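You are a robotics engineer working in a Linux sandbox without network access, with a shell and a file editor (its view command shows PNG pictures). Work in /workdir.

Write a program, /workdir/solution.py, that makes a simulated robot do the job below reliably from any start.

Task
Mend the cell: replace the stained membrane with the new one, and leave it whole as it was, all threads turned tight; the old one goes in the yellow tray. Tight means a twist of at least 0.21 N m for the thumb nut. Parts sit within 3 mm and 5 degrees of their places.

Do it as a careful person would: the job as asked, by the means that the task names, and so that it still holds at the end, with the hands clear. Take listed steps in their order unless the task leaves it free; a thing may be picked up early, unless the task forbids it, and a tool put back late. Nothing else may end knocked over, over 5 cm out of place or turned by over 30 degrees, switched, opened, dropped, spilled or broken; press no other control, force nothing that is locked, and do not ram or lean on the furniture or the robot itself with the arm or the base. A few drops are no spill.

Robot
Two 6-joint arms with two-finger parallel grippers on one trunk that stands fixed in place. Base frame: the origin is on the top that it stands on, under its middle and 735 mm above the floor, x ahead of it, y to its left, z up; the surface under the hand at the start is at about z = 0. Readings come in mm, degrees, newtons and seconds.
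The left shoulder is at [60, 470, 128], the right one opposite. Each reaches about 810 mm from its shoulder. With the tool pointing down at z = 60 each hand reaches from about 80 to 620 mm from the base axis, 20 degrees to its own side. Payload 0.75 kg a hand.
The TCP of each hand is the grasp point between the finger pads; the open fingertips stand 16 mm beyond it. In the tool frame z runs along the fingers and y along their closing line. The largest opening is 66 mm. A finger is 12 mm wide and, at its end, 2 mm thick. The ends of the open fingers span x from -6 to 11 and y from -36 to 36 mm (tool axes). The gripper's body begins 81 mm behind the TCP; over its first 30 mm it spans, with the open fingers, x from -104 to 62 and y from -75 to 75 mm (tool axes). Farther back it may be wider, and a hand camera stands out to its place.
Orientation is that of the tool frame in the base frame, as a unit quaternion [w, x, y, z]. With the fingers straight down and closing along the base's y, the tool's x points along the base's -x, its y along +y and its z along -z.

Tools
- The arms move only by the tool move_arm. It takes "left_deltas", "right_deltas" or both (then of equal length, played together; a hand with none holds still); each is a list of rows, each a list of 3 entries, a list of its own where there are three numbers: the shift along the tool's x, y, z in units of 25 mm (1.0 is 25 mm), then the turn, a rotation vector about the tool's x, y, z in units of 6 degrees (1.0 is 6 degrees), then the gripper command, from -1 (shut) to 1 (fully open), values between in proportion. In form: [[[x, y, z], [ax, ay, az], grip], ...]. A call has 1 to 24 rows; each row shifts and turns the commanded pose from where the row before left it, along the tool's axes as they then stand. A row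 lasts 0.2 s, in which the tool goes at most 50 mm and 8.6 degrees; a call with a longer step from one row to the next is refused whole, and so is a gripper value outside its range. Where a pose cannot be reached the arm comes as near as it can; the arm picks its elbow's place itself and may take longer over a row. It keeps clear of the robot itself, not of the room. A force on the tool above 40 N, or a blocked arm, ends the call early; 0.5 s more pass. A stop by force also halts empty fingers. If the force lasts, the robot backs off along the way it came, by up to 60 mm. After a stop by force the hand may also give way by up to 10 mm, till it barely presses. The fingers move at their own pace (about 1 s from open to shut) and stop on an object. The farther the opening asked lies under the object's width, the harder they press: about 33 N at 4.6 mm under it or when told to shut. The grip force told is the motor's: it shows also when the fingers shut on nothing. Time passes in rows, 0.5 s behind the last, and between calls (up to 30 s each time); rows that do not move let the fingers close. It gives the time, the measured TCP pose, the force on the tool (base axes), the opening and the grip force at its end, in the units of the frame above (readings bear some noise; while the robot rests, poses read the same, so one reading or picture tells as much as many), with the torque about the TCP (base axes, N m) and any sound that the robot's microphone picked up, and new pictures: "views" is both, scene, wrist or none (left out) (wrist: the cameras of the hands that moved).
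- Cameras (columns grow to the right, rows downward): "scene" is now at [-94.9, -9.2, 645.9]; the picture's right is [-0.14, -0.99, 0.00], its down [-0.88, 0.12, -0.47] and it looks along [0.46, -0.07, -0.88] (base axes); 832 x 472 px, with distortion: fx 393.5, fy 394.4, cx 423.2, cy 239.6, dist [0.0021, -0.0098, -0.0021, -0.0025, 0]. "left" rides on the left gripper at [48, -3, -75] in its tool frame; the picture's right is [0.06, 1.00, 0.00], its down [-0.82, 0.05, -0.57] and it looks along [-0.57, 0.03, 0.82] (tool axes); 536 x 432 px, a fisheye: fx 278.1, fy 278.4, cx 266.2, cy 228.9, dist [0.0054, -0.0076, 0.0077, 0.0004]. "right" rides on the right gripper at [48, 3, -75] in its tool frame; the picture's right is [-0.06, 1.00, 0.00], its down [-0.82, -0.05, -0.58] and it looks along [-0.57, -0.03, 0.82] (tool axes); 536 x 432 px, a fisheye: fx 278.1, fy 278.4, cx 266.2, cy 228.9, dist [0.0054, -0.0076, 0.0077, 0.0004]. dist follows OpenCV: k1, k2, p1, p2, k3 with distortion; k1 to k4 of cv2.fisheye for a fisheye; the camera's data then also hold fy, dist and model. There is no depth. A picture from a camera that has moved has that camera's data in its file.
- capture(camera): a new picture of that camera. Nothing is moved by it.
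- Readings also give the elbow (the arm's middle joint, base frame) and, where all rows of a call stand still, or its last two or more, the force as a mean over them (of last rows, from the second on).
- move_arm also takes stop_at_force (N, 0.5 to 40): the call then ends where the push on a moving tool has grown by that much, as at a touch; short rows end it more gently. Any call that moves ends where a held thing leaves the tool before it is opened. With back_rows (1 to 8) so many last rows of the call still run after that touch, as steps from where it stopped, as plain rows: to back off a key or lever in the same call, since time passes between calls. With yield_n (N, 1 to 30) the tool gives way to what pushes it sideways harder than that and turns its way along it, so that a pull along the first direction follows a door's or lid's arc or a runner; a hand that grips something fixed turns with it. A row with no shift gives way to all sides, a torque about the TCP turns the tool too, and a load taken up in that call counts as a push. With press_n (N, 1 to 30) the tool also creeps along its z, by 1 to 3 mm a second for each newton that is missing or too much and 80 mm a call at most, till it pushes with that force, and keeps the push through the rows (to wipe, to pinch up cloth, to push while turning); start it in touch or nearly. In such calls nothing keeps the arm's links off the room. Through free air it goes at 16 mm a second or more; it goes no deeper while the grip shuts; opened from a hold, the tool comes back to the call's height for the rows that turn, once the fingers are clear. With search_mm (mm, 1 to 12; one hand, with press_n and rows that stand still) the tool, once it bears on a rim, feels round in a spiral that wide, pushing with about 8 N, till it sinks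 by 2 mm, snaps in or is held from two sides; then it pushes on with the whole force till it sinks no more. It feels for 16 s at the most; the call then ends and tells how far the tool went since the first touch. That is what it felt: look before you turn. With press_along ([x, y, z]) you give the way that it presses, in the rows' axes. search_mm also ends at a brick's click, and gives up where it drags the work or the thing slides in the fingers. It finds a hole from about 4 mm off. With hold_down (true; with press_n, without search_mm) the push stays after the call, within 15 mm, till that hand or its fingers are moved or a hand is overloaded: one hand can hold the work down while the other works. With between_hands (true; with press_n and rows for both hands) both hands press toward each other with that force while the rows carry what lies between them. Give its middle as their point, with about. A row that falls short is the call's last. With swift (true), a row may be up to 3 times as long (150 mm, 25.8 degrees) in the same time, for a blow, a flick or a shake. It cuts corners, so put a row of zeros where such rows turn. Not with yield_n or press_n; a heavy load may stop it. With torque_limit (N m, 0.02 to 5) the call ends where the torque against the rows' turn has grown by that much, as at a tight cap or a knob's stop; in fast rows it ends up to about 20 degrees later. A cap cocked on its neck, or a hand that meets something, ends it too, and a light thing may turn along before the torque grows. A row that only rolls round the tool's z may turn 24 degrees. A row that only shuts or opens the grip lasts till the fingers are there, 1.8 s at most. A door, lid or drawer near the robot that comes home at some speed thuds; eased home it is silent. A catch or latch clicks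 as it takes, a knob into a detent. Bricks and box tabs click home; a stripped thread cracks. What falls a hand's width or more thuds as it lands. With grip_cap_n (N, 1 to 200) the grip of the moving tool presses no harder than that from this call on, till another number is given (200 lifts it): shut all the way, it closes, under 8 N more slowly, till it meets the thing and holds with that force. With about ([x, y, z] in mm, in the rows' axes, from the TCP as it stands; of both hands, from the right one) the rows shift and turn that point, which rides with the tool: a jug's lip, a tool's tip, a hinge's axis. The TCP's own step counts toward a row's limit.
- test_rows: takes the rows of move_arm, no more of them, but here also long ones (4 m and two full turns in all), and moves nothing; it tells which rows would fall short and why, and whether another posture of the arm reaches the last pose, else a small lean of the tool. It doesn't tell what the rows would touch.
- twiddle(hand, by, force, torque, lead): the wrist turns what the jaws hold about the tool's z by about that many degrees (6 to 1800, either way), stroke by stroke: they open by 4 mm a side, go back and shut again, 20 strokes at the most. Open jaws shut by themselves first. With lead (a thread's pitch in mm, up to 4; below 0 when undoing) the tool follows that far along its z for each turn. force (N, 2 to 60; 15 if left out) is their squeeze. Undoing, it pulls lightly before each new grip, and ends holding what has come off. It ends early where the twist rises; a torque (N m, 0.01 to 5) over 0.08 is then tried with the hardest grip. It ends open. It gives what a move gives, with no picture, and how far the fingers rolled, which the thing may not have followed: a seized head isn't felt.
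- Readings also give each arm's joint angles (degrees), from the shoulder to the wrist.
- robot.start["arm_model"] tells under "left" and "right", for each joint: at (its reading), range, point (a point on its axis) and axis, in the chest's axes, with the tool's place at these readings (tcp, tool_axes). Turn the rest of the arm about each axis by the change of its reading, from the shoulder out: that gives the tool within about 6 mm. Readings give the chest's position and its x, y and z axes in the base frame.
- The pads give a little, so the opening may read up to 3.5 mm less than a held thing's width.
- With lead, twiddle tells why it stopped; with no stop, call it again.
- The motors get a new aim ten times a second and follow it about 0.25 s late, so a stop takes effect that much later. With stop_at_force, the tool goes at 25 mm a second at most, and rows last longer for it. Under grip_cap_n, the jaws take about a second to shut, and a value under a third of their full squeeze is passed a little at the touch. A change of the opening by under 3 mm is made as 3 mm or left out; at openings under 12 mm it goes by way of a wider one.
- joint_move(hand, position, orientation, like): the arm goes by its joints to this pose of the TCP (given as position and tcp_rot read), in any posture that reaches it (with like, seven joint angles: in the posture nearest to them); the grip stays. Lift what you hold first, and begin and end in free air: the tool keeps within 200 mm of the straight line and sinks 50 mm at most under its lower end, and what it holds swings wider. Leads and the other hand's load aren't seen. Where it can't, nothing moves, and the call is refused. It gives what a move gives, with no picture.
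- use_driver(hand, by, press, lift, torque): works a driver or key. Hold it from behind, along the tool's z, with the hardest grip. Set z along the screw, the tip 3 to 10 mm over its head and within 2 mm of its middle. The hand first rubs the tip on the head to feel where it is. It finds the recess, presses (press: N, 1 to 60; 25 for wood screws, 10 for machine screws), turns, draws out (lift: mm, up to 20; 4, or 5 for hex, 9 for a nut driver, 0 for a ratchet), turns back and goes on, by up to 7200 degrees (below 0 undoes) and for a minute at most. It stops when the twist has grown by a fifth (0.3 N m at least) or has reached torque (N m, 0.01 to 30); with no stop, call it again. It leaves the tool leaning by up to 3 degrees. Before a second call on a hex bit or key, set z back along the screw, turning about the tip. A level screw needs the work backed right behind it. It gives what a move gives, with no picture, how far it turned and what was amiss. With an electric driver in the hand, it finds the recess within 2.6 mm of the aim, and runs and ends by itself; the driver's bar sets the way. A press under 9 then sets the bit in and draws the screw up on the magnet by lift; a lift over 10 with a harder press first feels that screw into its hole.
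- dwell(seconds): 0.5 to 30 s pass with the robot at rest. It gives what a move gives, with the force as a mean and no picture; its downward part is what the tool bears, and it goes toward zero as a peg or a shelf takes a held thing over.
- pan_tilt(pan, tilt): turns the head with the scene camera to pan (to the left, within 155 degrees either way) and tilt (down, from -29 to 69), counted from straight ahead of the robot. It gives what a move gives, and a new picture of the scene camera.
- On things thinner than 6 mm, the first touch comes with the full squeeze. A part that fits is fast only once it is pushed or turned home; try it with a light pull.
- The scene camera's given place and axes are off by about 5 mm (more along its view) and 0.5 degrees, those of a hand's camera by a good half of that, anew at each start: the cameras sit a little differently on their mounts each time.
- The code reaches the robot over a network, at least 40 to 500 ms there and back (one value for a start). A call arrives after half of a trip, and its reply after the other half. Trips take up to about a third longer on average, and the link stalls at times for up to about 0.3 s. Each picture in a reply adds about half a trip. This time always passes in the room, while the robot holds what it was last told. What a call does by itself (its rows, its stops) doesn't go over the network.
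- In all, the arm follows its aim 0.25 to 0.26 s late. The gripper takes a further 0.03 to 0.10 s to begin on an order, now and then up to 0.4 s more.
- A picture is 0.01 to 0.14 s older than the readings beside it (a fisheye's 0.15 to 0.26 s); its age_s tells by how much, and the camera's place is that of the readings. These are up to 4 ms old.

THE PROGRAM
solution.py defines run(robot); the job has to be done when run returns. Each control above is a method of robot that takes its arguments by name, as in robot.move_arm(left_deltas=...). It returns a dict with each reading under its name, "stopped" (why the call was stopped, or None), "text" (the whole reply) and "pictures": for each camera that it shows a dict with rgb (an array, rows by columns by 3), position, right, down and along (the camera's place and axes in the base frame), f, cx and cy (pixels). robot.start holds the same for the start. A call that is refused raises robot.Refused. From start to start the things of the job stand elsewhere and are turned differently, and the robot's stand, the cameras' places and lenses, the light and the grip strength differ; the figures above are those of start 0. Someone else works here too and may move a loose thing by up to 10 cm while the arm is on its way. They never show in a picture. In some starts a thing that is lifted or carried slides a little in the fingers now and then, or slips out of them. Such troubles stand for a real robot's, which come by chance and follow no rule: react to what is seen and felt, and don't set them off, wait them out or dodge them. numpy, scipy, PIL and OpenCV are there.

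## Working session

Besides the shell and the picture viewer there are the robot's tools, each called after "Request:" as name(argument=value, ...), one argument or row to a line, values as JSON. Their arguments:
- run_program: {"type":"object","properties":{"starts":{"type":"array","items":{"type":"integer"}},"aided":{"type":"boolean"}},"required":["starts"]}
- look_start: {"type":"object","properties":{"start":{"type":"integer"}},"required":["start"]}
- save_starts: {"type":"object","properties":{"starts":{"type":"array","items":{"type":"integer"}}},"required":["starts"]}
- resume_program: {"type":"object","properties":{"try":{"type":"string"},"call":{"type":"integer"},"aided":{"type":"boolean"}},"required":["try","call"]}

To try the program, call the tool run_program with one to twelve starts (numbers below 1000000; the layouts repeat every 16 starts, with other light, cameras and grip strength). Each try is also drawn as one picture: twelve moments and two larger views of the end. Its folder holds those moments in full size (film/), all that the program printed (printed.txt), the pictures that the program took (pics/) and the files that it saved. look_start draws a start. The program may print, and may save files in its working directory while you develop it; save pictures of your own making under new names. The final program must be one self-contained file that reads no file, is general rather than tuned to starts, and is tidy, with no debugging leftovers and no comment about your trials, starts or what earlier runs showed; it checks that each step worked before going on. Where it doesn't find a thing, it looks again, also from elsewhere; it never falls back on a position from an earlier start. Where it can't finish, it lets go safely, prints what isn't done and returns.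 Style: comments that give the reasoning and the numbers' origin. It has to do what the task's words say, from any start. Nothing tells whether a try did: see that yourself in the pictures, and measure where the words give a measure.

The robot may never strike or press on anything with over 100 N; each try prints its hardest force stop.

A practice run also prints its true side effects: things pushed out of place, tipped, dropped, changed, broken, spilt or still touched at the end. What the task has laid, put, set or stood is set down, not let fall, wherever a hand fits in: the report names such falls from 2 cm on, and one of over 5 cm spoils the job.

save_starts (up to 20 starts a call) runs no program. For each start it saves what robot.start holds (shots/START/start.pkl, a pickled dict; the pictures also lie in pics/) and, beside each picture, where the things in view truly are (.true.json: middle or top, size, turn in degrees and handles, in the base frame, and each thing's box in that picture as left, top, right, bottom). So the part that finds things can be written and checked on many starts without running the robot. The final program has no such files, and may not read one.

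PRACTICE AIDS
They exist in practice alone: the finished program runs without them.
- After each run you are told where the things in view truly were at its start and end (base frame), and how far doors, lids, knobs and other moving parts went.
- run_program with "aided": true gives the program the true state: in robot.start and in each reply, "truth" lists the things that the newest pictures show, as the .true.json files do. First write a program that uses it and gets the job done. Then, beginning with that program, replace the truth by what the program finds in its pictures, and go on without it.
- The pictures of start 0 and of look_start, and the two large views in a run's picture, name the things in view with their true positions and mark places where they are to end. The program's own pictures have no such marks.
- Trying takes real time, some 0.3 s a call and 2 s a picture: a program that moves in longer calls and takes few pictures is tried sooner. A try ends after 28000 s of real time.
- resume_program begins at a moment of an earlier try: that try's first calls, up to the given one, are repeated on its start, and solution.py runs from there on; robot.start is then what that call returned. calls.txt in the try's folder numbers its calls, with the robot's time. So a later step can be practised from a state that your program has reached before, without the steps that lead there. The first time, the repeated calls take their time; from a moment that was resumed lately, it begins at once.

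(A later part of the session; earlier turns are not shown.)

Request:
run_program(
  starts=[1005,1012,1013,1014,1015,1016,1017,1018,1019,1020,1022,1023],
  aided=true,
)

```text
start 1005: the program ran to its end; ended at 1824 s after 716 calls; force stops 0; side effects: none; picture: runs/041_start1005/film.png
truly, at the start (base frame, mm): new membrane middle [295.0, 264.0, 21.0], turned -80.0 degrees; seal frame middle [310.0, -15.0, 51.0], turned -90.0 degrees; feed spacer middle [310.0, -15.0, 57.0], turned -90.0 degrees; cover block middle [310.0, -15.0, 69.0], turned -90.0 degrees; clamp plate middle [310.0, -15.0, 81.0], turned -90.0 degrees; thumb nut middle [310.0, 37.0, 93.0], turned -90.0 degrees; thumb nut middle [310.0, -67.0, 93.0], turned -90.0 degrees; stained membrane middle [310.0, -15.0, 45.0], turned -90.0 degrees; yellow tray inside top [230.0, -250.0, 4.0], turned -90.0 degrees; cell leaflet middle [504.0, -15.0, 133.0], turned -90.0 degrees; tray middle [230.0, -250.0, 14.0], turned -90.0 degrees; membrane rest middle [295.0, 264.0, 9.0], turned -80.0 degrees; box leaflet middle [620.0, 311.0, 133.0], turned -180.0 degrees; model leaflet middle [620.0, -341.0, 133.0], turned 0.0 degrees; oxygen stem middle [318.0, -550.0, 53.0], turned 90.0 degrees; brown sample box right front ear middle [456.0, 464.0, 2.0], turned to -0.0 degrees (shut 90.0, open 0.0)
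truly, at the end (base frame, mm): new membrane middle [310.0, -15.0, 45.0], turned -90.0 degrees; seal frame middle [311.0, -15.0, 51.0], turned -90.0 degrees; feed spacer middle [310.0, -15.0, 57.0], turned -90.0 degrees; cover block middle [310.0, -15.0, 69.0], turned -90.0 degrees; clamp plate middle [309.0, -16.0, 81.0], turned -90.0 degrees; thumb nut middle [310.0, 37.0, 93.0], turned -18.0 degrees; thumb nut middle [310.0, -67.0, 93.0], turned -126.0 degrees; stained membrane middle [229.0, -244.0, 7.0], turned -90.0 degrees; yellow tray inside top [225.0, -250.0, 4.0], turned -90.0 degrees; tray middle [225.0, -250.0, 14.0], turned -90.0 degrees; membrane rest middle [295.0, 264.0, 9.0], turned -80.0 degrees; oxygen stem middle [255.0, -550.0, 53.0], turned 90.0 degrees; oxygen stem middle [318.0, -550.0, 53.0], turned 90.0 degrees; desiccant pot middle [300.0, 520.0, 10.0], turned 175.0 degrees; oxygen stem middle [382.0, -550.0, 53.0], turned 90.0 degrees; spacer tube middle [252.0, -630.0, 44.0], turned 0.0 degrees
truly, parts that move: brown sample box right front ear turns from 90 (shut) to 0 (open) degrees: -0 at the start, -0 to -0 on the way, -0 at the end; brown sample box inner wall turns from 90 (shut) to 0 (open) degrees: 0 at the start, 0 to 0 on the way, 0 at the end
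[253] s7 LET GO of stained membrane at [312. -16. 109.].
[465] s13 LET GO of first thumb nut at [263.  49. 119.].
[477] s13 drag left first thumb nut 180 [228.  25.] -> [212.  80.]
[716] s18 The cell is mended.

start 1012: the program ran to its end; ended at 802 s after 364 calls; force stops 0; side effects: none; picture: runs/041_start1012/film.png
truly, at the start (base frame, mm): new membrane middle [223.0, 315.0, 21.0], turned -102.0 degrees; seal frame middle [310.0, 35.0, 51.0], turned -90.0 degrees; feed spacer middle [310.0, 35.0, 57.0], turned -90.0 degrees; cover block middle [310.0, 35.0, 69.0], turned -90.0 degrees; clamp plate middle [310.0, 35.0, 81.0], turned -90.0 degrees; thumb nut middle [310.0, 87.0, 93.0], turned -90.0 degrees; thumb nut middle [310.0, -17.0, 93.0], turned -90.0 degrees; stained membrane middle [310.0, 35.0, 45.0], turned -90.0 degrees; yellow tray inside top [230.0, -200.0, 4.0], turned -90.0 degrees; cell leaflet middle [504.0, 35.0, 133.0], turned -90.0 degrees; tray middle [230.0, -200.0, 14.0], turned -90.0 degrees; membrane rest middle [223.0, 315.0, 9.0], turned -102.0 degrees; model leaflet middle [620.0, -291.0, 133.0], turned 0.0 degrees; box leaflet middle [620.0, 362.0, 133.0], turned -180.0 degrees; oxygen stem middle [319.0, -500.0, 53.0], turned 90.0 degrees; oxygen stem middle [382.0, -500.0, 53.0], turned 90.0 degrees
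truly, at the end (base frame, mm): new membrane middle [223.0, 315.0, 21.0], turned -102.0 degrees; seal frame middle [150.0, 28.0, 34.0], turned -89.0 degrees; feed spacer middle [148.0, 28.0, 28.0], turned -89.0 degrees; cover block middle [149.0, 29.0, 16.0], turned -90.0 degrees; clamp plate middle [151.0, 29.0, 4.0], turned -90.0 degrees; thumb nut middle [206.0, 131.0, 9.0], turned -147.0 degrees; thumb nut middle [210.0, -54.0, 9.0], turned -80.0 degrees; stained membrane middle [127.0, -164.0, 3.0], turned -92.0 degrees; yellow tray inside top [247.0, -165.0, 4.0], turned -91.0 degrees; oxygen stem middle [255.0, -500.0, 53.0], turned 90.0 degrees; membrane rest middle [223.0, 315.0, 9.0], turned -102.0 degrees; oxygen stem middle [319.0, -500.0, 53.0], turned 90.0 degrees; tray middle [247.0, -165.0, 14.0], turned -91.0 degrees; oxygen stem middle [382.0, -500.0, 53.0], turned 90.0 degrees; spacer tube middle [252.0, -580.0, 44.0], turned 0.0 degrees; spacer tube middle [301.0, -580.0, 44.0], turned 0.0 degrees
truly, parts that move: brown sample box right front ear turns from 90 (shut) to 0 (open) degrees: -0 at the start, -0 to -0 on the way, -0 at the end; brown sample box inner wall turns from 90 (shut) to 0 (open) degrees: 0 at the start, 0 to 0 on the way, 0 at the end
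[245] s7 LET GO of stained membrane at [304.  33.  80.].
[264] s7 the fingers do not get down beside the stained membrane.
[289] s7 the stained membrane does not come to rest at its place.
[302] s7 the stained membrane does not come to rest at its place.
[315] s7 the stained membrane does not come to rest at its place.
[328] s7 the stained membrane does not come to rest at its place.
[341] s7 the stained membrane does not come to rest at its place.
[355] s7 the stained membrane does not come to rest at its place.
[364] s7 lay the stained membrane in the tray; put on the new membrane; put on the seal frame; put

start 1013: the program ran to its end; ended at 1600 s after 694 calls; force stops 0; side effects: none; picture: runs/041_start1013/film.png
truly, at the start (base frame, mm): new membrane middle [84.0, 194.0, 21.0], turned -127.0 degrees; seal frame middle [260.0, -15.0, 51.0], turned -90.0 degrees; feed spacer middle [260.0, -15.0, 57.0], turned -90.0 degrees; cover block middle [260.0, -15.0, 69.0], turned -90.0 degrees; clamp plate middle [260.0, -15.0, 81.0], turned -90.0 degrees; thumb nut middle [260.0, 37.0, 93.0], turned -90.0 degrees; thumb nut middle [260.0, -67.0, 93.0], turned -90.0 degrees; stained membrane middle [260.0, -15.0, 45.0], turned -90.0 degrees; yellow tray inside top [180.0, -250.0, 4.0], turned -90.0 degrees; cell leaflet middle [424.0, -14.0, 133.0], turned -92.0 degrees; tray middle [180.0, -250.0, 14.0], turned -90.0 degrees; model leaflet middle [570.0, -341.0, 133.0], turned 0.0 degrees; box leaflet middle [570.0, 311.0, 133.0], turned -180.0 degrees; membrane rest middle [84.0, 194.0, 9.0], turned -127.0 degrees; oxygen stem middle [332.0, -550.0, 53.0], turned 90.0 degrees; oxygen stem middle [268.0, -550.0, 53.0], turned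 90.0 degrees
truly, at the end (base frame, mm): new membrane middle [259.0, -14.0, 45.0], turned -90.0 degrees; seal frame middle [259.0, -16.0, 51.0], turned -90.0 degrees; feed spacer middle [260.0, -16.0, 57.0], turned -90.0 degrees; cover block middle [260.0, -16.0, 69.0], turned -90.0 degrees; clamp plate middle [259.0, -15.0, 81.0], turned -90.0 degrees; thumb nut middle [260.0, 37.0, 93.0], turned -177.0 degrees; thumb nut middle [260.0, -67.0, 93.0], turned -118.0 degrees; stained membrane middle [181.0, -246.0, 7.0], turned -90.0 degrees; yellow tray inside top [180.0, -250.0, 4.0], turned -90.0 degrees; tray middle [180.0, -250.0, 14.0], turned -90.0 degrees; oxygen stem middle [205.0, -550.0, 53.0], turned 90.0 degrees; oxygen stem middle [268.0, -550.0, 53.0], turned 90.0 degrees; membrane rest middle [84.0, 194.0, 9.0], turned -127.0 degrees; desiccant pot middle [250.0, 520.0, 10.0], turned 175.0 degrees; oxygen stem middle [332.0, -550.0, 53.0], turned 90.0 degrees; oxygen stem middle [395.0, -550.0, 53.0], turned 90.0 degrees
truly, parts that move: brown sample box right front ear turns from 90 (shut) to 0 (open) degrees: -0 at the start, -0 to -0 on the way, -0 at the end; brown sample box inner wall turns from 90 (shut) to 0 (open) degrees: 0 at the start, 0 to 0 on the way, 0 at the end; brown sample box wall top turns from 90 (shut) to 0 (open) degrees: -0 at the start, -0 to -0 on the way, -0 at the end
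[81] s1 LET GO of first thumb nut at [159.  83.  35.].
[186] s3 LET GO of clamp plate at [157. -17.   6.].
[410] s11 stopped in row 5 (right hand): the held thing left the tool.
[429] s11 stopped in row 2 (right hand): the held thing left the tool.
[481] s12 LET GO of clamp plate at [159. -15.  89.].
[694] s18 The cell is mended.

start 1014: the program ran to its end; ended at 730 s after 339 calls; force stops 0; side effects: none; picture: runs/041_start1014/film.png
truly, at the start (base frame, mm): new membrane middle [246.0, 262.0, 21.0], turned -94.0 degrees; seal frame middle [310.0, 35.0, 51.0], turned -90.0 degrees; feed spacer middle [310.0, 35.0, 57.0], turned -90.0 degrees; cover block middle [310.0, 35.0, 69.0], turned -90.0 degrees; clamp plate middle [310.0, 35.0, 81.0], turned -90.0 degrees; thumb nut middle [310.0, 87.0, 93.0], turned -90.0 degrees; thumb nut middle [310.0, -17.0, 93.0], turned -90.0 degrees; stained membrane middle [310.0, 35.0, 45.0], turned -90.0 degrees; yellow tray inside top [230.0, -200.0, 4.0], turned -90.0 degrees; cell leaflet middle [481.0, 36.0, 133.0], turned -92.0 degrees; tray middle [230.0, -200.0, 14.0], turned -90.0 degrees; membrane rest middle [246.0, 262.0, 9.0], turned -94.0 degrees; model leaflet middle [620.0, -291.0, 133.0], turned 0.0 degrees; oxygen stem middle [318.0, -500.0, 53.0], turned 90.0 degrees; box leaflet middle [620.0, 361.0, 133.0], turned -180.0 degrees; oxygen stem middle [382.0, -500.0, 53.0], turned 90.0 degrees
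truly, at the end (base frame, mm): new membrane middle [246.0, 262.0, 21.0], turned -94.0 degrees; seal frame middle [310.0, 35.0, 51.0], turned -90.0 degrees; feed spacer middle [310.0, 35.0, 58.0], turned -90.0 degrees; cover block middle [140.0, 109.0, 16.0], turned -89.0 degrees; clamp plate middle [140.0, 112.0, 4.0], turned -90.0 degrees; thumb nut middle [225.0, 148.0, 9.0], turned -169.0 degrees; thumb nut middle [160.0, -69.0, 9.0], turned 11.0 degrees; stained membrane middle [310.0, 35.0, 45.0], turned -90.0 degrees; yellow tray inside top [230.0, -200.0, 4.0], turned -90.0 degrees; oxygen stem middle [255.0, -500.0, 53.0], turned 90.0 degrees; membrane rest middle [246.0, 262.0, 9.0], turned -94.0 degrees; oxygen stem middle [318.0, -500.0, 53.0], turned 90.0 degrees; tray middle [230.0, -200.0, 14.0], turned -90.0 degrees; oxygen stem middle [382.0, -500.0, 53.0], turned 90.0 degrees; spacer tube middle [252.0, -580.0, 44.0], turned 0.0 degrees; spacer tube middle [301.0, -580.0, 44.0], turned 0.0 degrees
truly, parts that move: brown sample box right front ear turns from 90 (shut) to 0 (open) degrees: -0 at the start, -0 to -0 on the way, -0 at the end; brown sample box inner wall turns from 90 (shut) to 0 (open) degrees: 0 at the start, 0 to 0 on the way, 0 at the end
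[140] s2 LET GO of second thumb nut at [163. -73.  34.].
[159] s2 drag right second thumb nut 0 [ 79. -53.] -> [118. -52.]
[197] s3 LET GO of clamp plate at [313.  34. 109.].
[210] s3 the fingers do not get down beside the clamp plate.
[239] s4 the fingers do not get down beside the cover block.
[247] s4 the fingers do not get down beside the cover block.
[278] s5 the fingers do not get down beside the feed spacer.
[286] s5 the fingers do not get down beside the feed spacer.
[294] s5 the fingers do not get down beside the feed spacer.
[302] s5 the fingers do not get down beside the feed spacer.
[310] s5 the fingers do not get down beside the feed spacer.
[318] s5 the fingers do not get down beside the feed spacer.
[326] s5 the fingers do not get down beside the feed spacer.
[334] s5 the fingers do not get down beside the feed spacer.
[339] s5 take off the feed spacer; take off the seal frame; lay the stained membrane in the tray; p

start 1015: the program ran to its end; ended at 1414 s after 620 calls; force stops 0; side effects: none; picture: runs/041_start1015/film.png
truly, at the start (base frame, mm): new membrane middle [162.0, 220.0, 21.0], turned -77.0 degrees; seal frame middle [260.0, 35.0, 51.0], turned -90.0 degrees; feed spacer middle [260.0, 35.0, 57.0], turned -90.0 degrees; cover block middle [260.0, 35.0, 69.0], turned -90.0 degrees; clamp plate middle [260.0, 35.0, 81.0], turned -90.0 degrees; thumb nut middle [260.0, 87.0, 93.0], turned -90.0 degrees; thumb nut middle [260.0, -17.0, 93.0], turned -90.0 degrees; stained membrane middle [260.0, 35.0, 45.0], turned -90.0 degrees; yellow tray inside top [180.0, -200.0, 4.0], turned -90.0 degrees; cell leaflet middle [454.0, 35.0, 133.0], turned -90.0 degrees; membrane rest middle [162.0, 220.0, 9.0],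 turned -77.0 degrees; tray middle [180.0, -200.0, 14.0], turned -90.0 degrees; model leaflet middle [570.0, -291.0, 133.0], turned 0.0 degrees; box leaflet middle [570.0, 361.0, 133.0], turned -180.0 degrees; brown sample box right front ear middle [406.0, 514.0, 2.0], turned to -0.0 degrees (shut 90.0, open 0.0)
truly, at the end (base frame, mm): new membrane middle [259.0, 35.0, 45.0], turned -90.0 degrees; seal frame middle [260.0, 34.0, 51.0], turned -90.0 degrees; feed spacer middle [260.0, 34.0, 57.0], turned -90.0 degrees; cover block middle [259.0, 35.0, 69.0], turned -90.0 degrees; clamp plate middle [259.0, 36.0, 81.0], turned -90.0 degrees; thumb nut middle [260.0, 87.0, 93.0], turned -177.0 degrees; thumb nut middle [260.0, -17.0, 93.0], turned -122.0 degrees; stained membrane middle [178.0, -194.0, 7.0], turned -90.0 degrees; yellow tray inside top [176.0, -198.0, 4.0], turned -90.0 degrees; oxygen stem middle [205.0, -500.0, 53.0], turned 90.0 degrees; oxygen stem middle [268.0, -500.0, 53.0], turned 90.0 degrees; membrane rest middle [162.0, 220.0, 9.0], turned -77.0 degrees; tray middle [176.0, -198.0, 14.0], turned -90.0 degrees; oxygen stem middle [332.0, -500.0, 53.0], turned 90.0 degrees; oxygen stem middle [395.0, -500.0, 53.0], turned 90.0 degrees; spacer tube middle [202.0, -580.0, 44.0], turned 0.0 degrees
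truly, parts that move: brown sample box right front ear turns from 90 (shut) to 0 (open) degrees: -0 at the start, -0 to -0 on the way, -0 at the end; brown sample box inner wall turns from 90 (shut) to 0 (open) degrees: 0 at the start, 0 to 0 on the way, 0 at the end
[163] s3 LET GO of clamp plate at [263.  32.  80.].
[280] s8 LET GO of new membrane at [162. 221.  32.].
[620] s18 The cell is mended.

start 1016: the program ran to its end; ended at 1730 s after 696 calls; force stops 0; side effects: none; picture: runs/041_start1016/film.png
truly, at the start (base frame, mm): new membrane middle [185.0, 268.0, 21.0], turned -68.0 degrees; seal frame middle [310.0, 35.0, 51.0], turned -90.0 degrees; feed spacer middle [310.0, 35.0, 57.0], turned -90.0 degrees; cover block middle [310.0, 35.0, 69.0], turned -90.0 degrees; clamp plate middle [310.0, 35.0, 81.0], turned -90.0 degrees; thumb nut middle [310.0, 87.0, 93.0], turned -90.0 degrees; thumb nut middle [310.0, -17.0, 93.0], turned -90.0 degrees; stained membrane middle [310.0, 35.0, 45.0], turned -90.0 degrees; yellow tray inside top [230.0, -200.0, 4.0], turned -90.0 degrees; tray middle [230.0, -200.0, 14.0], turned -90.0 degrees; cell leaflet middle [504.0, 35.0, 133.0], turned -90.0 degrees; membrane rest middle [185.0, 268.0, 9.0], turned -68.0 degrees; model leaflet middle [620.0, -291.0, 133.0], turned 0.0 degrees
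truly, at the end (base frame, mm): new membrane middle [309.0, 35.0, 45.0], turned -90.0 degrees; seal frame middle [310.0, 35.0, 51.0], turned -90.0 degrees; feed spacer middle [310.0, 35.0, 57.0], turned -90.0 degrees; cover block middle [310.0, 35.0, 69.0], turned -90.0 degrees; clamp plate middle [310.0, 36.0, 81.0], turned -90.0 degrees; thumb nut middle [310.0, 87.0, 93.0], turned 175.0 degrees; thumb nut middle [310.0, -17.0, 93.0], turned -19.0 degrees; stained membrane middle [232.0, -196.0, 7.0], turned -90.0 degrees; yellow tray inside top [233.0, -200.0, 4.0], turned -90.0 degrees; oxygen stem middle [255.0, -500.0, 53.0], turned 90.0 degrees; membrane rest middle [185.0, 268.0, 9.0], turned -68.0 degrees; oxygen stem middle [319.0, -500.0, 53.0], turned 90.0 degrees; tray middle [233.0, -200.0, 14.0], turned -90.0 degrees; oxygen stem middle [382.0, -500.0, 53.0], turned 90.0 degrees; spacer tube middle [252.0, -580.0, 44.0], turned 0.0 degrees; spacer tube middle [301.0, -580.0, 44.0], turned 0.0 degrees
truly, parts that move: brown sample box right front ear turns from 90 (shut) to 0 (open) degrees: -0 at the start, -0 to -0 on the way, -0 at the end; brown sample box inner wall turns from 90 (shut) to 0 (open) degrees: 0 at the start, 0 to 0 on the way, 0 at the end
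[142] s2 LET GO of second thumb nut at [204. -47.  81.].
[162] s2 drag right second thumb nut 0 [109. -14.] -> [118. -14.]
[278] s6 LET GO of seal frame at [314. 219.  42.].
[322] s7 LET GO of stained membrane at [182.  45. 117.].
[337] s7 drag right stained membrane 0 [224.  37.] -> [156.  50.]
[696] s18 The cell is mended.

start 1017: the program ran to its end; ended at 1359 s after 612 calls; force stops 0; side effects: none; picture: runs/041_start1017/film.png
truly, at the start (base frame, mm): new membrane middle [306.0, 328.0, 21.0], turned -112.0 degrees; seal frame middle [310.0, 35.0, 51.0], turned -90.0 degrees; feed spacer middle [310.0, 35.0, 57.0], turned -90.0 degrees; cover block middle [310.0, 35.0, 69.0], turned -90.0 degrees; clamp plate middle [310.0, 35.0, 81.0], turned -90.0 degrees; thumb nut middle [310.0, 87.0, 93.0], turned -90.0 degrees; thumb nut middle [310.0, -17.0, 93.0], turned -90.0 degrees; stained membrane middle [310.0, 35.0, 45.0], turned -90.0 degrees; yellow tray inside top [197.0, 75.0, 4.0], turned -94.0 degrees; cell leaflet middle [504.0, 35.0, 133.0], turned -90.0 degrees; tray middle [197.0, 75.0, 14.0], turned -94.0 degrees; membrane rest middle [306.0, 328.0, 9.0], turned -112.0 degrees; box leaflet middle [620.0, 361.0, 133.0], turned -180.0 degrees
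truly, at the end (base frame, mm): new membrane middle [310.0, 35.0, 45.0], turned -90.0 degrees; seal frame middle [310.0, 36.0, 51.0], turned -90.0 degrees; feed spacer middle [309.0, 36.0, 57.0], turned -90.0 degrees; cover block middle [310.0, 35.0, 69.0], turned -90.0 degrees; clamp plate middle [310.0, 36.0, 81.0], turned -90.0 degrees; thumb nut middle [310.0, 87.0, 93.0], turned -173.0 degrees; thumb nut middle [310.0, -17.0, 93.0], turned -142.0 degrees; stained membrane middle [193.0, 71.0, 7.0], turned -94.0 degrees; yellow tray inside top [192.0, 76.0, 4.0], turned -94.0 degrees; oxygen stem middle [255.0, -500.0, 53.0], turned 90.0 degrees; oxygen stem middle [318.0, -500.0, 53.0], turned 90.0 degrees; membrane rest middle [306.0, 328.0, 9.0], turned -112.0 degrees; oxygen stem middle [382.0, -500.0, 53.0], turned 90.0 degrees; spacer tube middle [252.0, -580.0, 44.0], turned 0.0 degrees; spacer tube middle [301.0, -580.0, 44.0], turned 0.0 degrees; oxygen stem middle [445.0, -500.0, 53.0], turned 90.0 degrees
truly, parts that move: brown sample box right front ear turns from 90 (shut) to 0 (open) degrees: -0 at the start, -0 to -0 on the way, -0 at the end; brown sample box inner wall turns from 90 (shut) to 0 (open) degrees: 0 at the start, 0 to 0 on the way, 0 at the end
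[139] s2 LET GO of second thumb nut at [201. -55. 115.].
[612] s18 The cell is mended.

start 1018: the program ran to its end; ended at 1509 s after 618 calls; force stops 1, the hardest at 40 N; side effects: none; picture: runs/041_start1018/film.png
truly, at the start (base frame, mm): new membrane middle [117.0, 100.0, 21.0], turned -81.0 degrees; seal frame middle [310.0, -65.0, 51.0], turned -90.0 degrees; feed spacer middle [310.0, -65.0, 57.0], turned -90.0 degrees; cover block middle [310.0, -65.0, 69.0], turned -90.0 degrees; clamp plate middle [310.0, -65.0, 81.0], turned -90.0 degrees; thumb nut middle [310.0, -13.0, 93.0], turned -90.0 degrees; thumb nut middle [310.0, -117.0, 93.0], turned -90.0 degrees; stained membrane middle [310.0, -65.0, 45.0], turned -90.0 degrees; yellow tray inside top [230.0, -300.0, 4.0], turned -90.0 degrees; brown sample box inner wall middle [403.0, 520.0, 2.0], turned to 0.0 degrees (shut 90.0, open 0.0); brown sample box wall top middle [430.0, 520.0, 2.0], turned to -0.0 degrees (shut 90.0, open 0.0); desiccant pot middle [300.0, 470.0, 10.0], turned 175.0 degrees; oxygen stem middle [445.0, -600.0, 53.0], turned 90.0 degrees; oxygen stem middle [382.0, -600.0, 53.0], turned 90.0 degrees; brown sample box front wall middle [458.0, 520.0, 2.0], turned to -0.0 degrees (shut 90.0, open 0.0); brown sample box right front ear middle [456.0, 414.0, 2.0], turned to -0.0 degrees (shut 90.0, open 0.0)
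truly, at the end (base frame, mm): new membrane middle [309.0, -66.0, 45.0], turned -90.0 degrees; seal frame middle [310.0, -64.0, 51.0], turned -90.0 degrees; feed spacer middle [310.0, -65.0, 57.0], turned -90.0 degrees; cover block middle [311.0, -65.0, 69.0], turned -90.0 degrees; clamp plate middle [311.0, -65.0, 81.0], turned -90.0 degrees; thumb nut middle [260.0, -82.0, 14.0], turned -76.0 degrees; thumb nut middle [120.0, -186.0, 9.0], turned -81.0 degrees; stained membrane middle [234.0, -292.0, 7.0], turned -90.0 degrees; yellow tray inside top [230.0, -300.0, 4.0], turned -90.0 degrees; tray middle [230.0, -300.0, 14.0], turned -90.0 degrees; desiccant pot middle [300.0, 470.0, 10.0], turned 175.0 degrees; oxygen stem middle [255.0, -600.0, 53.0], turned 90.0 degrees; oxygen stem middle [318.0, -600.0, 53.0], turned 90.0 degrees; membrane rest middle [117.0, 100.0, 9.0], turned -81.0 degrees; powder tin middle [300.0, 590.0, 10.0], turned -170.0 degrees; brown sample box right front ear middle [456.0, 414.0, 2.0], turned to -0.0 degrees (shut 90.0, open 0.0)
truly, parts that move: brown sample box inner wall turns from 90 (shut) to 0 (open) degrees: 0 at the start, 0 to 0 on the way, 0 at the end; brown sample box wall top turns from 90 (shut) to 0 (open) degrees: -0 at the start, -0 to -0 on the way, -0 at the end; brown sample box front wall turns from 90 (shut) to 0 (open) degrees: -0 at the start, -0 to -0 on the way, -0 at the end; brown sample box right front ear turns from 90 (shut) to 0 (open) degrees: -0 at the start, -0 to -0 on the way, -0 at the end
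[150] s3 LET GO of clamp plate at [316. -65.  88.].
[188] s4 LET GO of cover block at [315. -68.  84.].
[223] s5 the fingers do not get down beside the feed spacer.
[254] s6 the fingers do not get down beside the seal frame.
[286] s7 the fingers do not get down beside the stained membrane.
[294] s7 the fingers do not get down beside the stained membrane.
[349] s8 the right hand is held up on its way down.
[357] s8 drag right new membrane 0 [227.  17.] -> [218.  16.]
[358] s8 the right hand is held up on its way down.
[368] s8 the fingers do not get down beside the new membrane.
[378] s8 the fingers do not get down beside the new membrane.
[558] s13 LET GO of first thumb nut at [288. -33. 118.].
[573] s13 drag right first thumb nut 0 [267. -73.] -> [ 214. -130.]
[576] s13 stopped in row 9 (right hand): the force on the tool passed its limit at 40 N.
[588] s13 drag right first thumb nut 0 [269. -83.] -> [  50. -132.]
[590] s13 the first thumb nut is not where it was.
[599] s13 the right hand does not reach that pose.
[603] s13 the left hand does not reach that pose.
[606] s13 the left hand does not reach that pose.
[609] s13 the left hand does not reach that pose.
[612] s13 the left hand does not reach that pose.
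[618] s13 screw on the first thumb nut; screw on the second thumb nut; tighten the first thumb nut;

start 1019: the program ran to its end; ended at 1570 s after 704 calls; force stops 0; side effects: none; picture: runs/041_start1019/film.png
truly, at the start (base frame, mm): new membrane middle [136.0, 170.0, 21.0], turned -124.0 degrees; seal frame middle [260.0, 35.0, 51.0], turned -90.0 degrees; feed spacer middle [260.0, 35.0, 57.0], turned -90.0 degrees; cover block middle [260.0, 35.0, 69.0], turned -90.0 degrees; clamp plate middle [260.0, 35.0, 81.0], turned -90.0 degrees; thumb nut middle [260.0, 87.0, 93.0], turned -90.0 degrees; thumb nut middle [260.0, -17.0, 93.0], turned -90.0 degrees; stained membrane middle [260.0, 35.0, 45.0], turned -90.0 degrees; yellow tray inside top [180.0, -200.0, 4.0], turned -90.0 degrees; cell leaflet middle [465.0, 37.0, 133.0], turned -89.0 degrees; tray middle [180.0, -200.0, 14.0], turned -90.0 degrees; membrane rest middle [136.0, 170.0, 9.0], turned -124.0 degrees; box leaflet middle [570.0, 362.0, 133.0], turned -180.0 degrees; model leaflet middle [570.0, -291.0, 133.0], turned 0.0 degrees; oxygen stem middle [269.0, -500.0, 53.0], turned 90.0 degrees
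truly, at the end (base frame, mm): new membrane middle [259.0, 36.0, 45.0], turned -90.0 degrees; seal frame middle [260.0, 35.0, 51.0], turned -90.0 degrees; feed spacer middle [259.0, 35.0, 57.0], turned -90.0 degrees; cover block middle [260.0, 35.0, 69.0], turned -90.0 degrees; clamp plate middle [259.0, 35.0, 81.0], turned -90.0 degrees; thumb nut middle [260.0, 87.0, 93.0], turned -171.0 degrees; thumb nut middle [260.0, -17.0, 93.0], turned -119.0 degrees; stained membrane middle [178.0, -191.0, 7.0], turned -90.0 degrees; yellow tray inside top [176.0, -197.0, 4.0], turned -90.0 degrees; oxygen stem middle [205.0, -500.0, 53.0], turned 90.0 degrees; oxygen stem middle [269.0, -500.0, 53.0], turned 90.0 degrees; oxygen stem middle [332.0, -500.0, 53.0], turned 90.0 degrees; tray middle [176.0, -197.0, 14.0], turned -90.0 degrees; membrane rest middle [136.0, 170.0, 9.0], turned -124.0 degrees; oxygen stem middle [395.0, -500.0, 53.0], turned 90.0 degrees; spacer tube middle [202.0, -580.0, 44.0], turned 0.0 degrees
truly, parts that move: brown sample box right front ear turns from 90 (shut) to 0 (open) degrees: -0 at the start, -0 to -0 on the way, -0 at the end; brown sample box inner wall turns from 90 (shut) to 0 (open) degrees: 0 at the start, 0 to 0 on the way, 0 at the end
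[165] s3 LET GO of clamp plate at [157.  22.  80.].
[233] s5 LET GO of feed spacer at [159.   5.  81.].
[276] s6 LET GO of seal frame at [262.  35. 104.].
[288] s6 the fingers do not get down beside the seal frame.
[296] s6 the fingers do not get down beside the seal frame.
[305] s6 the fingers do not get down beside the seal frame.
[313] s6 the fingers do not get down beside the seal frame.
[326] s6 the left hand is held up on its way down.
[436] s10 stopped in row 6 (left hand): the held thing left the tool.
[704] s18 The cell is mended.

start 1020: the program ran to its end; ended at 1062 s after 482 calls; force stops 0; side effects: none; picture: runs/041_start1020/film.png
truly, at the start (base frame, mm): new membrane middle [113.0, 222.0, 21.0], turned -122.0 degrees; seal frame middle [310.0, 85.0, 51.0], turned -90.0 degrees; feed spacer middle [310.0, 85.0, 57.0], turned -90.0 degrees; cover block middle [310.0, 85.0, 69.0], turned -90.0 degrees; clamp plate middle [310.0, 85.0, 81.0], turned -90.0 degrees; thumb nut middle [310.0, 137.0, 93.0], turned -90.0 degrees; thumb nut middle [310.0, 33.0, 93.0], turned -90.0 degrees; stained membrane middle [310.0, 85.0, 45.0], turned -90.0 degrees; yellow tray inside top [230.0, -150.0, 4.0], turned -90.0 degrees; tray middle [230.0, -150.0, 14.0], turned -90.0 degrees; cell leaflet middle [529.0, 86.0, 133.0], turned -90.0 degrees; membrane rest middle [113.0, 222.0, 9.0], turned -122.0 degrees; model leaflet middle [620.0, -241.0, 133.0], turned 0.0 degrees; oxygen stem middle [255.0, -450.0, 53.0], turned 90.0 degrees; oxygen stem middle [319.0, -450.0, 53.0], turned 90.0 degrees; oxygen stem middle [382.0, -450.0, 53.0], turned 90.0 degrees
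truly, at the end (base frame, mm): new membrane middle [309.0, 86.0, 45.0], turned -90.0 degrees; seal frame middle [313.0, 265.0, 34.0], turned -88.0 degrees; feed spacer middle [311.0, 265.0, 28.0], turned -88.0 degrees; cover block middle [312.0, 267.0, 16.0], turned -88.0 degrees; clamp plate middle [312.0, 269.0, 4.0], turned -90.0 degrees; thumb nut middle [207.0, 142.0, 9.0], turned -157.0 degrees; thumb nut middle [131.0, 2.0, 9.0], turned -56.0 degrees; stained membrane middle [230.0, -145.0, 7.0], turned -90.0 degrees; yellow tray inside top [230.0, -150.0, 4.0], turned -90.0 degrees; oxygen stem middle [255.0, -450.0, 53.0], turned 90.0 degrees; oxygen stem middle [319.0, -450.0, 53.0], turned 90.0 degrees; oxygen stem middle [382.0, -450.0, 53.0], turned 90.0 degrees; membrane rest middle [113.0, 222.0, 9.0], turned -122.0 degrees; spacer tube middle [252.0, -530.0, 44.0], turned 0.0 degrees; spacer tube middle [301.0, -530.0, 44.0], turned 0.0 degrees; tray middle [230.0, -150.0, 14.0], turned -90.0 degrees
[126] s2 LET GO of second thumb nut at [147.  12. 113.].
[142] s2 drag left second thumb nut 0 [228.  22.] -> [146.  10.]
[365] s9 the fingers do not get down beside the seal frame.
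[381] s9 the fingers do not get down beside the seal frame.
[397] s9 the fingers do not get down beside the seal frame.
[413] s9 the fingers do not get down beside the seal frame.
[429] s9 the fingers do not get down beside the seal frame.
[445] s9 the fingers do not get down beside the seal frame.
[461] s9 the fingers do not get down beside the seal frame.
[477] s9 the fingers do not get down beside the seal frame.
[482] s9 put on the seal frame; put on the feed spacer; put on the cover block; put on the clamp pl

start 1022: the program ran to its end; ended at 1653 s after 693 calls; force stops 0; side effects: none; picture: runs/041_start1022/film.png
truly, at the start (base frame, mm): new membrane middle [237.0, 323.0, 21.0], turned -117.0 degrees; seal frame middle [310.0, 35.0, 51.0], turned -90.0 degrees; feed spacer middle [310.0, 35.0, 57.0], turned -90.0 degrees; cover block middle [310.0, 35.0, 69.0], turned -90.0 degrees; clamp plate middle [310.0, 35.0, 81.0], turned -90.0 degrees; thumb nut middle [310.0, 87.0, 93.0], turned -90.0 degrees; thumb nut middle [310.0, -17.0, 93.0], turned -90.0 degrees; stained membrane middle [310.0, 35.0, 45.0], turned -90.0 degrees; yellow tray inside top [230.0, -200.0, 4.0], turned -90.0 degrees; tray middle [230.0, -200.0, 14.0], turned -90.0 degrees; cell leaflet middle [491.0, 37.0, 133.0], turned -91.0 degrees; membrane rest middle [237.0, 323.0, 9.0], turned -117.0 degrees; box leaflet middle [620.0, 362.0, 133.0], turned -180.0 degrees
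truly, at the end (base frame, mm): new membrane middle [309.0, 36.0, 45.0], turned -90.0 degrees; seal frame middle [309.0, 36.0, 51.0], turned -90.0 degrees; feed spacer middle [310.0, 36.0, 57.0], turned -90.0 degrees; cover block middle [310.0, 35.0, 69.0], turned -90.0 degrees; clamp plate middle [310.0, 35.0, 81.0], turned -90.0 degrees; thumb nut middle [310.0, 87.0, 93.0], turned 180.0 degrees; thumb nut middle [310.0, -17.0, 93.0], turned -109.0 degrees; stained membrane middle [229.0, -196.0, 7.0], turned -90.0 degrees; yellow tray inside top [230.0, -200.0, 4.0], turned -90.0 degrees; oxygen stem middle [255.0, -500.0, 53.0], turned 90.0 degrees; membrane rest middle [237.0, 323.0, 9.0], turned -117.0 degrees; oxygen stem middle [319.0, -500.0, 53.0], turned 90.0 degrees; tray middle [230.0, -200.0, 14.0], turned -90.0 degrees; oxygen stem middle [382.0, -500.0, 53.0], turned 90.0 degrees; spacer tube middle [252.0, -580.0, 44.0], turned 0.0 degrees; spacer tube middle [301.0, -580.0, 44.0], turned 0.0 degrees
truly, parts that move: brown sample box right front ear turns from 90 (shut) to 0 (open) degrees: -0 at the start, -0 to -0 on the way, -0 at the end; brown sample box inner wall turns from 90 (shut) to 0 (open) degrees: 0 at the start, 0 to 0 on the way, 0 at the end
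[189] s4 LET GO of cover block at [166. 126. 114.].
[203] s4 drag left cover block 0 [227. 112.] -> [208.  30.]
[243] s5 LET GO of feed spacer at [143. 124.  60.].
[486] s12 LET GO of clamp plate at [144. 127.  39.].
[496] s12 the clamp plate has been moved.
[693] s18 The cell is mended.

start 1023: the program ran to its end; ended at 1773 s after 731 calls; force stops 0; side effects: none; picture: runs/041_start1023/film.png
truly, at the start (base frame, mm): new membrane middle [109.0, 206.0, 21.0], turned -75.0 degrees; seal frame middle [310.0, 85.0, 51.0], turned -90.0 degrees; feed spacer middle [310.0, 85.0, 57.0], turned -90.0 degrees; cover block middle [310.0, 85.0, 69.0], turned -90.0 degrees; clamp plate middle [310.0, 85.0, 81.0], turned -90.0 degrees; thumb nut middle [310.0, 137.0, 93.0], turned -90.0 degrees; thumb nut middle [310.0, 33.0, 93.0], turned -90.0 degrees; stained membrane middle [310.0, 85.0, 45.0], turned -90.0 degrees; yellow tray inside top [230.0, -150.0, 4.0], turned -90.0 degrees; cell leaflet middle [490.0, 88.0, 133.0], turned -91.0 degrees; tray middle [230.0, -150.0, 14.0], turned -90.0 degrees; membrane rest middle [109.0, 206.0, 9.0], turned -75.0 degrees; model leaflet middle [620.0, -241.0, 133.0], turned 0.0 degrees; oxygen stem middle [318.0, -450.0, 53.0], turned 90.0 degrees; oxygen stem middle [382.0, -450.0, 53.0], turned 90.0 degrees; oxygen stem middle [255.0, -450.0, 53.0], turned 90.0 degrees
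truly, at the end (base frame, mm): new membrane middle [311.0, 84.0, 45.0], turned -90.0 degrees; seal frame middle [310.0, 86.0, 51.0], turned -90.0 degrees; feed spacer middle [310.0, 86.0, 57.0], turned -90.0 degrees; cover block middle [310.0, 85.0, 69.0], turned -90.0 degrees; clamp plate middle [309.0, 85.0, 81.0], turned -90.0 degrees; thumb nut middle [310.0, 137.0, 93.0], turned 176.0 degrees; thumb nut middle [310.0, 33.0, 93.0], turned 113.0 degrees; stained membrane middle [230.0, -139.0, 7.0], turned -91.0 degrees; yellow tray inside top [230.0, -150.0, 4.0], turned -90.0 degrees; oxygen stem middle [255.0, -450.0, 53.0], turned 90.0 degrees; oxygen stem middle [318.0, -450.0, 53.0], turned 90.0 degrees; oxygen stem middle [382.0, -450.0, 53.0], turned 90.0 degrees; membrane rest middle [109.0, 206.0, 9.0], turned -75.0 degrees; spacer tube middle [252.0, -530.0, 44.0], turned 0.0 degrees; tray middle [230.0, -150.0, 14.0], turned -90.0 degrees; spacer tube middle [301.0, -530.0, 44.0], turned 0.0 degrees
truly, parts that move: brown sample box right front ear turns from 90 (shut) to 0 (open) degrees: -0 at the start, -0 to -0 on the way, -0 at the end
[129] s2 LET GO of second thumb nut at [137.  13.  35.].
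[145] s2 drag right second thumb nut 180 [234.  -7.] -> [136.  -6.]
[196] s2 the second thumb nut has been moved.
[205] s2 drag right second thumb nut 0 [ 88. -91.] -> [ 104. -118.]
[261] s4 the clamp plate is not where it was.
[288] s5 LET GO of feed spacer at [313.  87.  75.].
[731] s18 The cell is mended.
```

```bash
cd /workdir; ls; wc -l src/*.py; ls runs | tail -30
```

```text
dev
pics
runs
shots
solution.py
src
src_013
src_015
src_035
src_037
start0
   19 src/00_head.py
   85 src/10_geom.py
  235 src/20_vision.py
  218 src/30_things.py
   99 src/35_table.py
  331 src/40_arm.py
  817 src/50_job.py
 1804 total
035_start193
035_start32
035_start44
035_start47
036_start44
037_start1000
037_start1001
037_start1002
037_start1003
037_start1004
037_start1005
037_start1006
037_start1007
037_start1008
037_start1009
037_start1010
038_start1005
040_start1012
041_start1005
041_start1012
041_start1013
041_start1014
041_start1015
041_start1016
041_start1017
041_start1018
041_start1019
041_start1020
041_start1022
041_start1023
```

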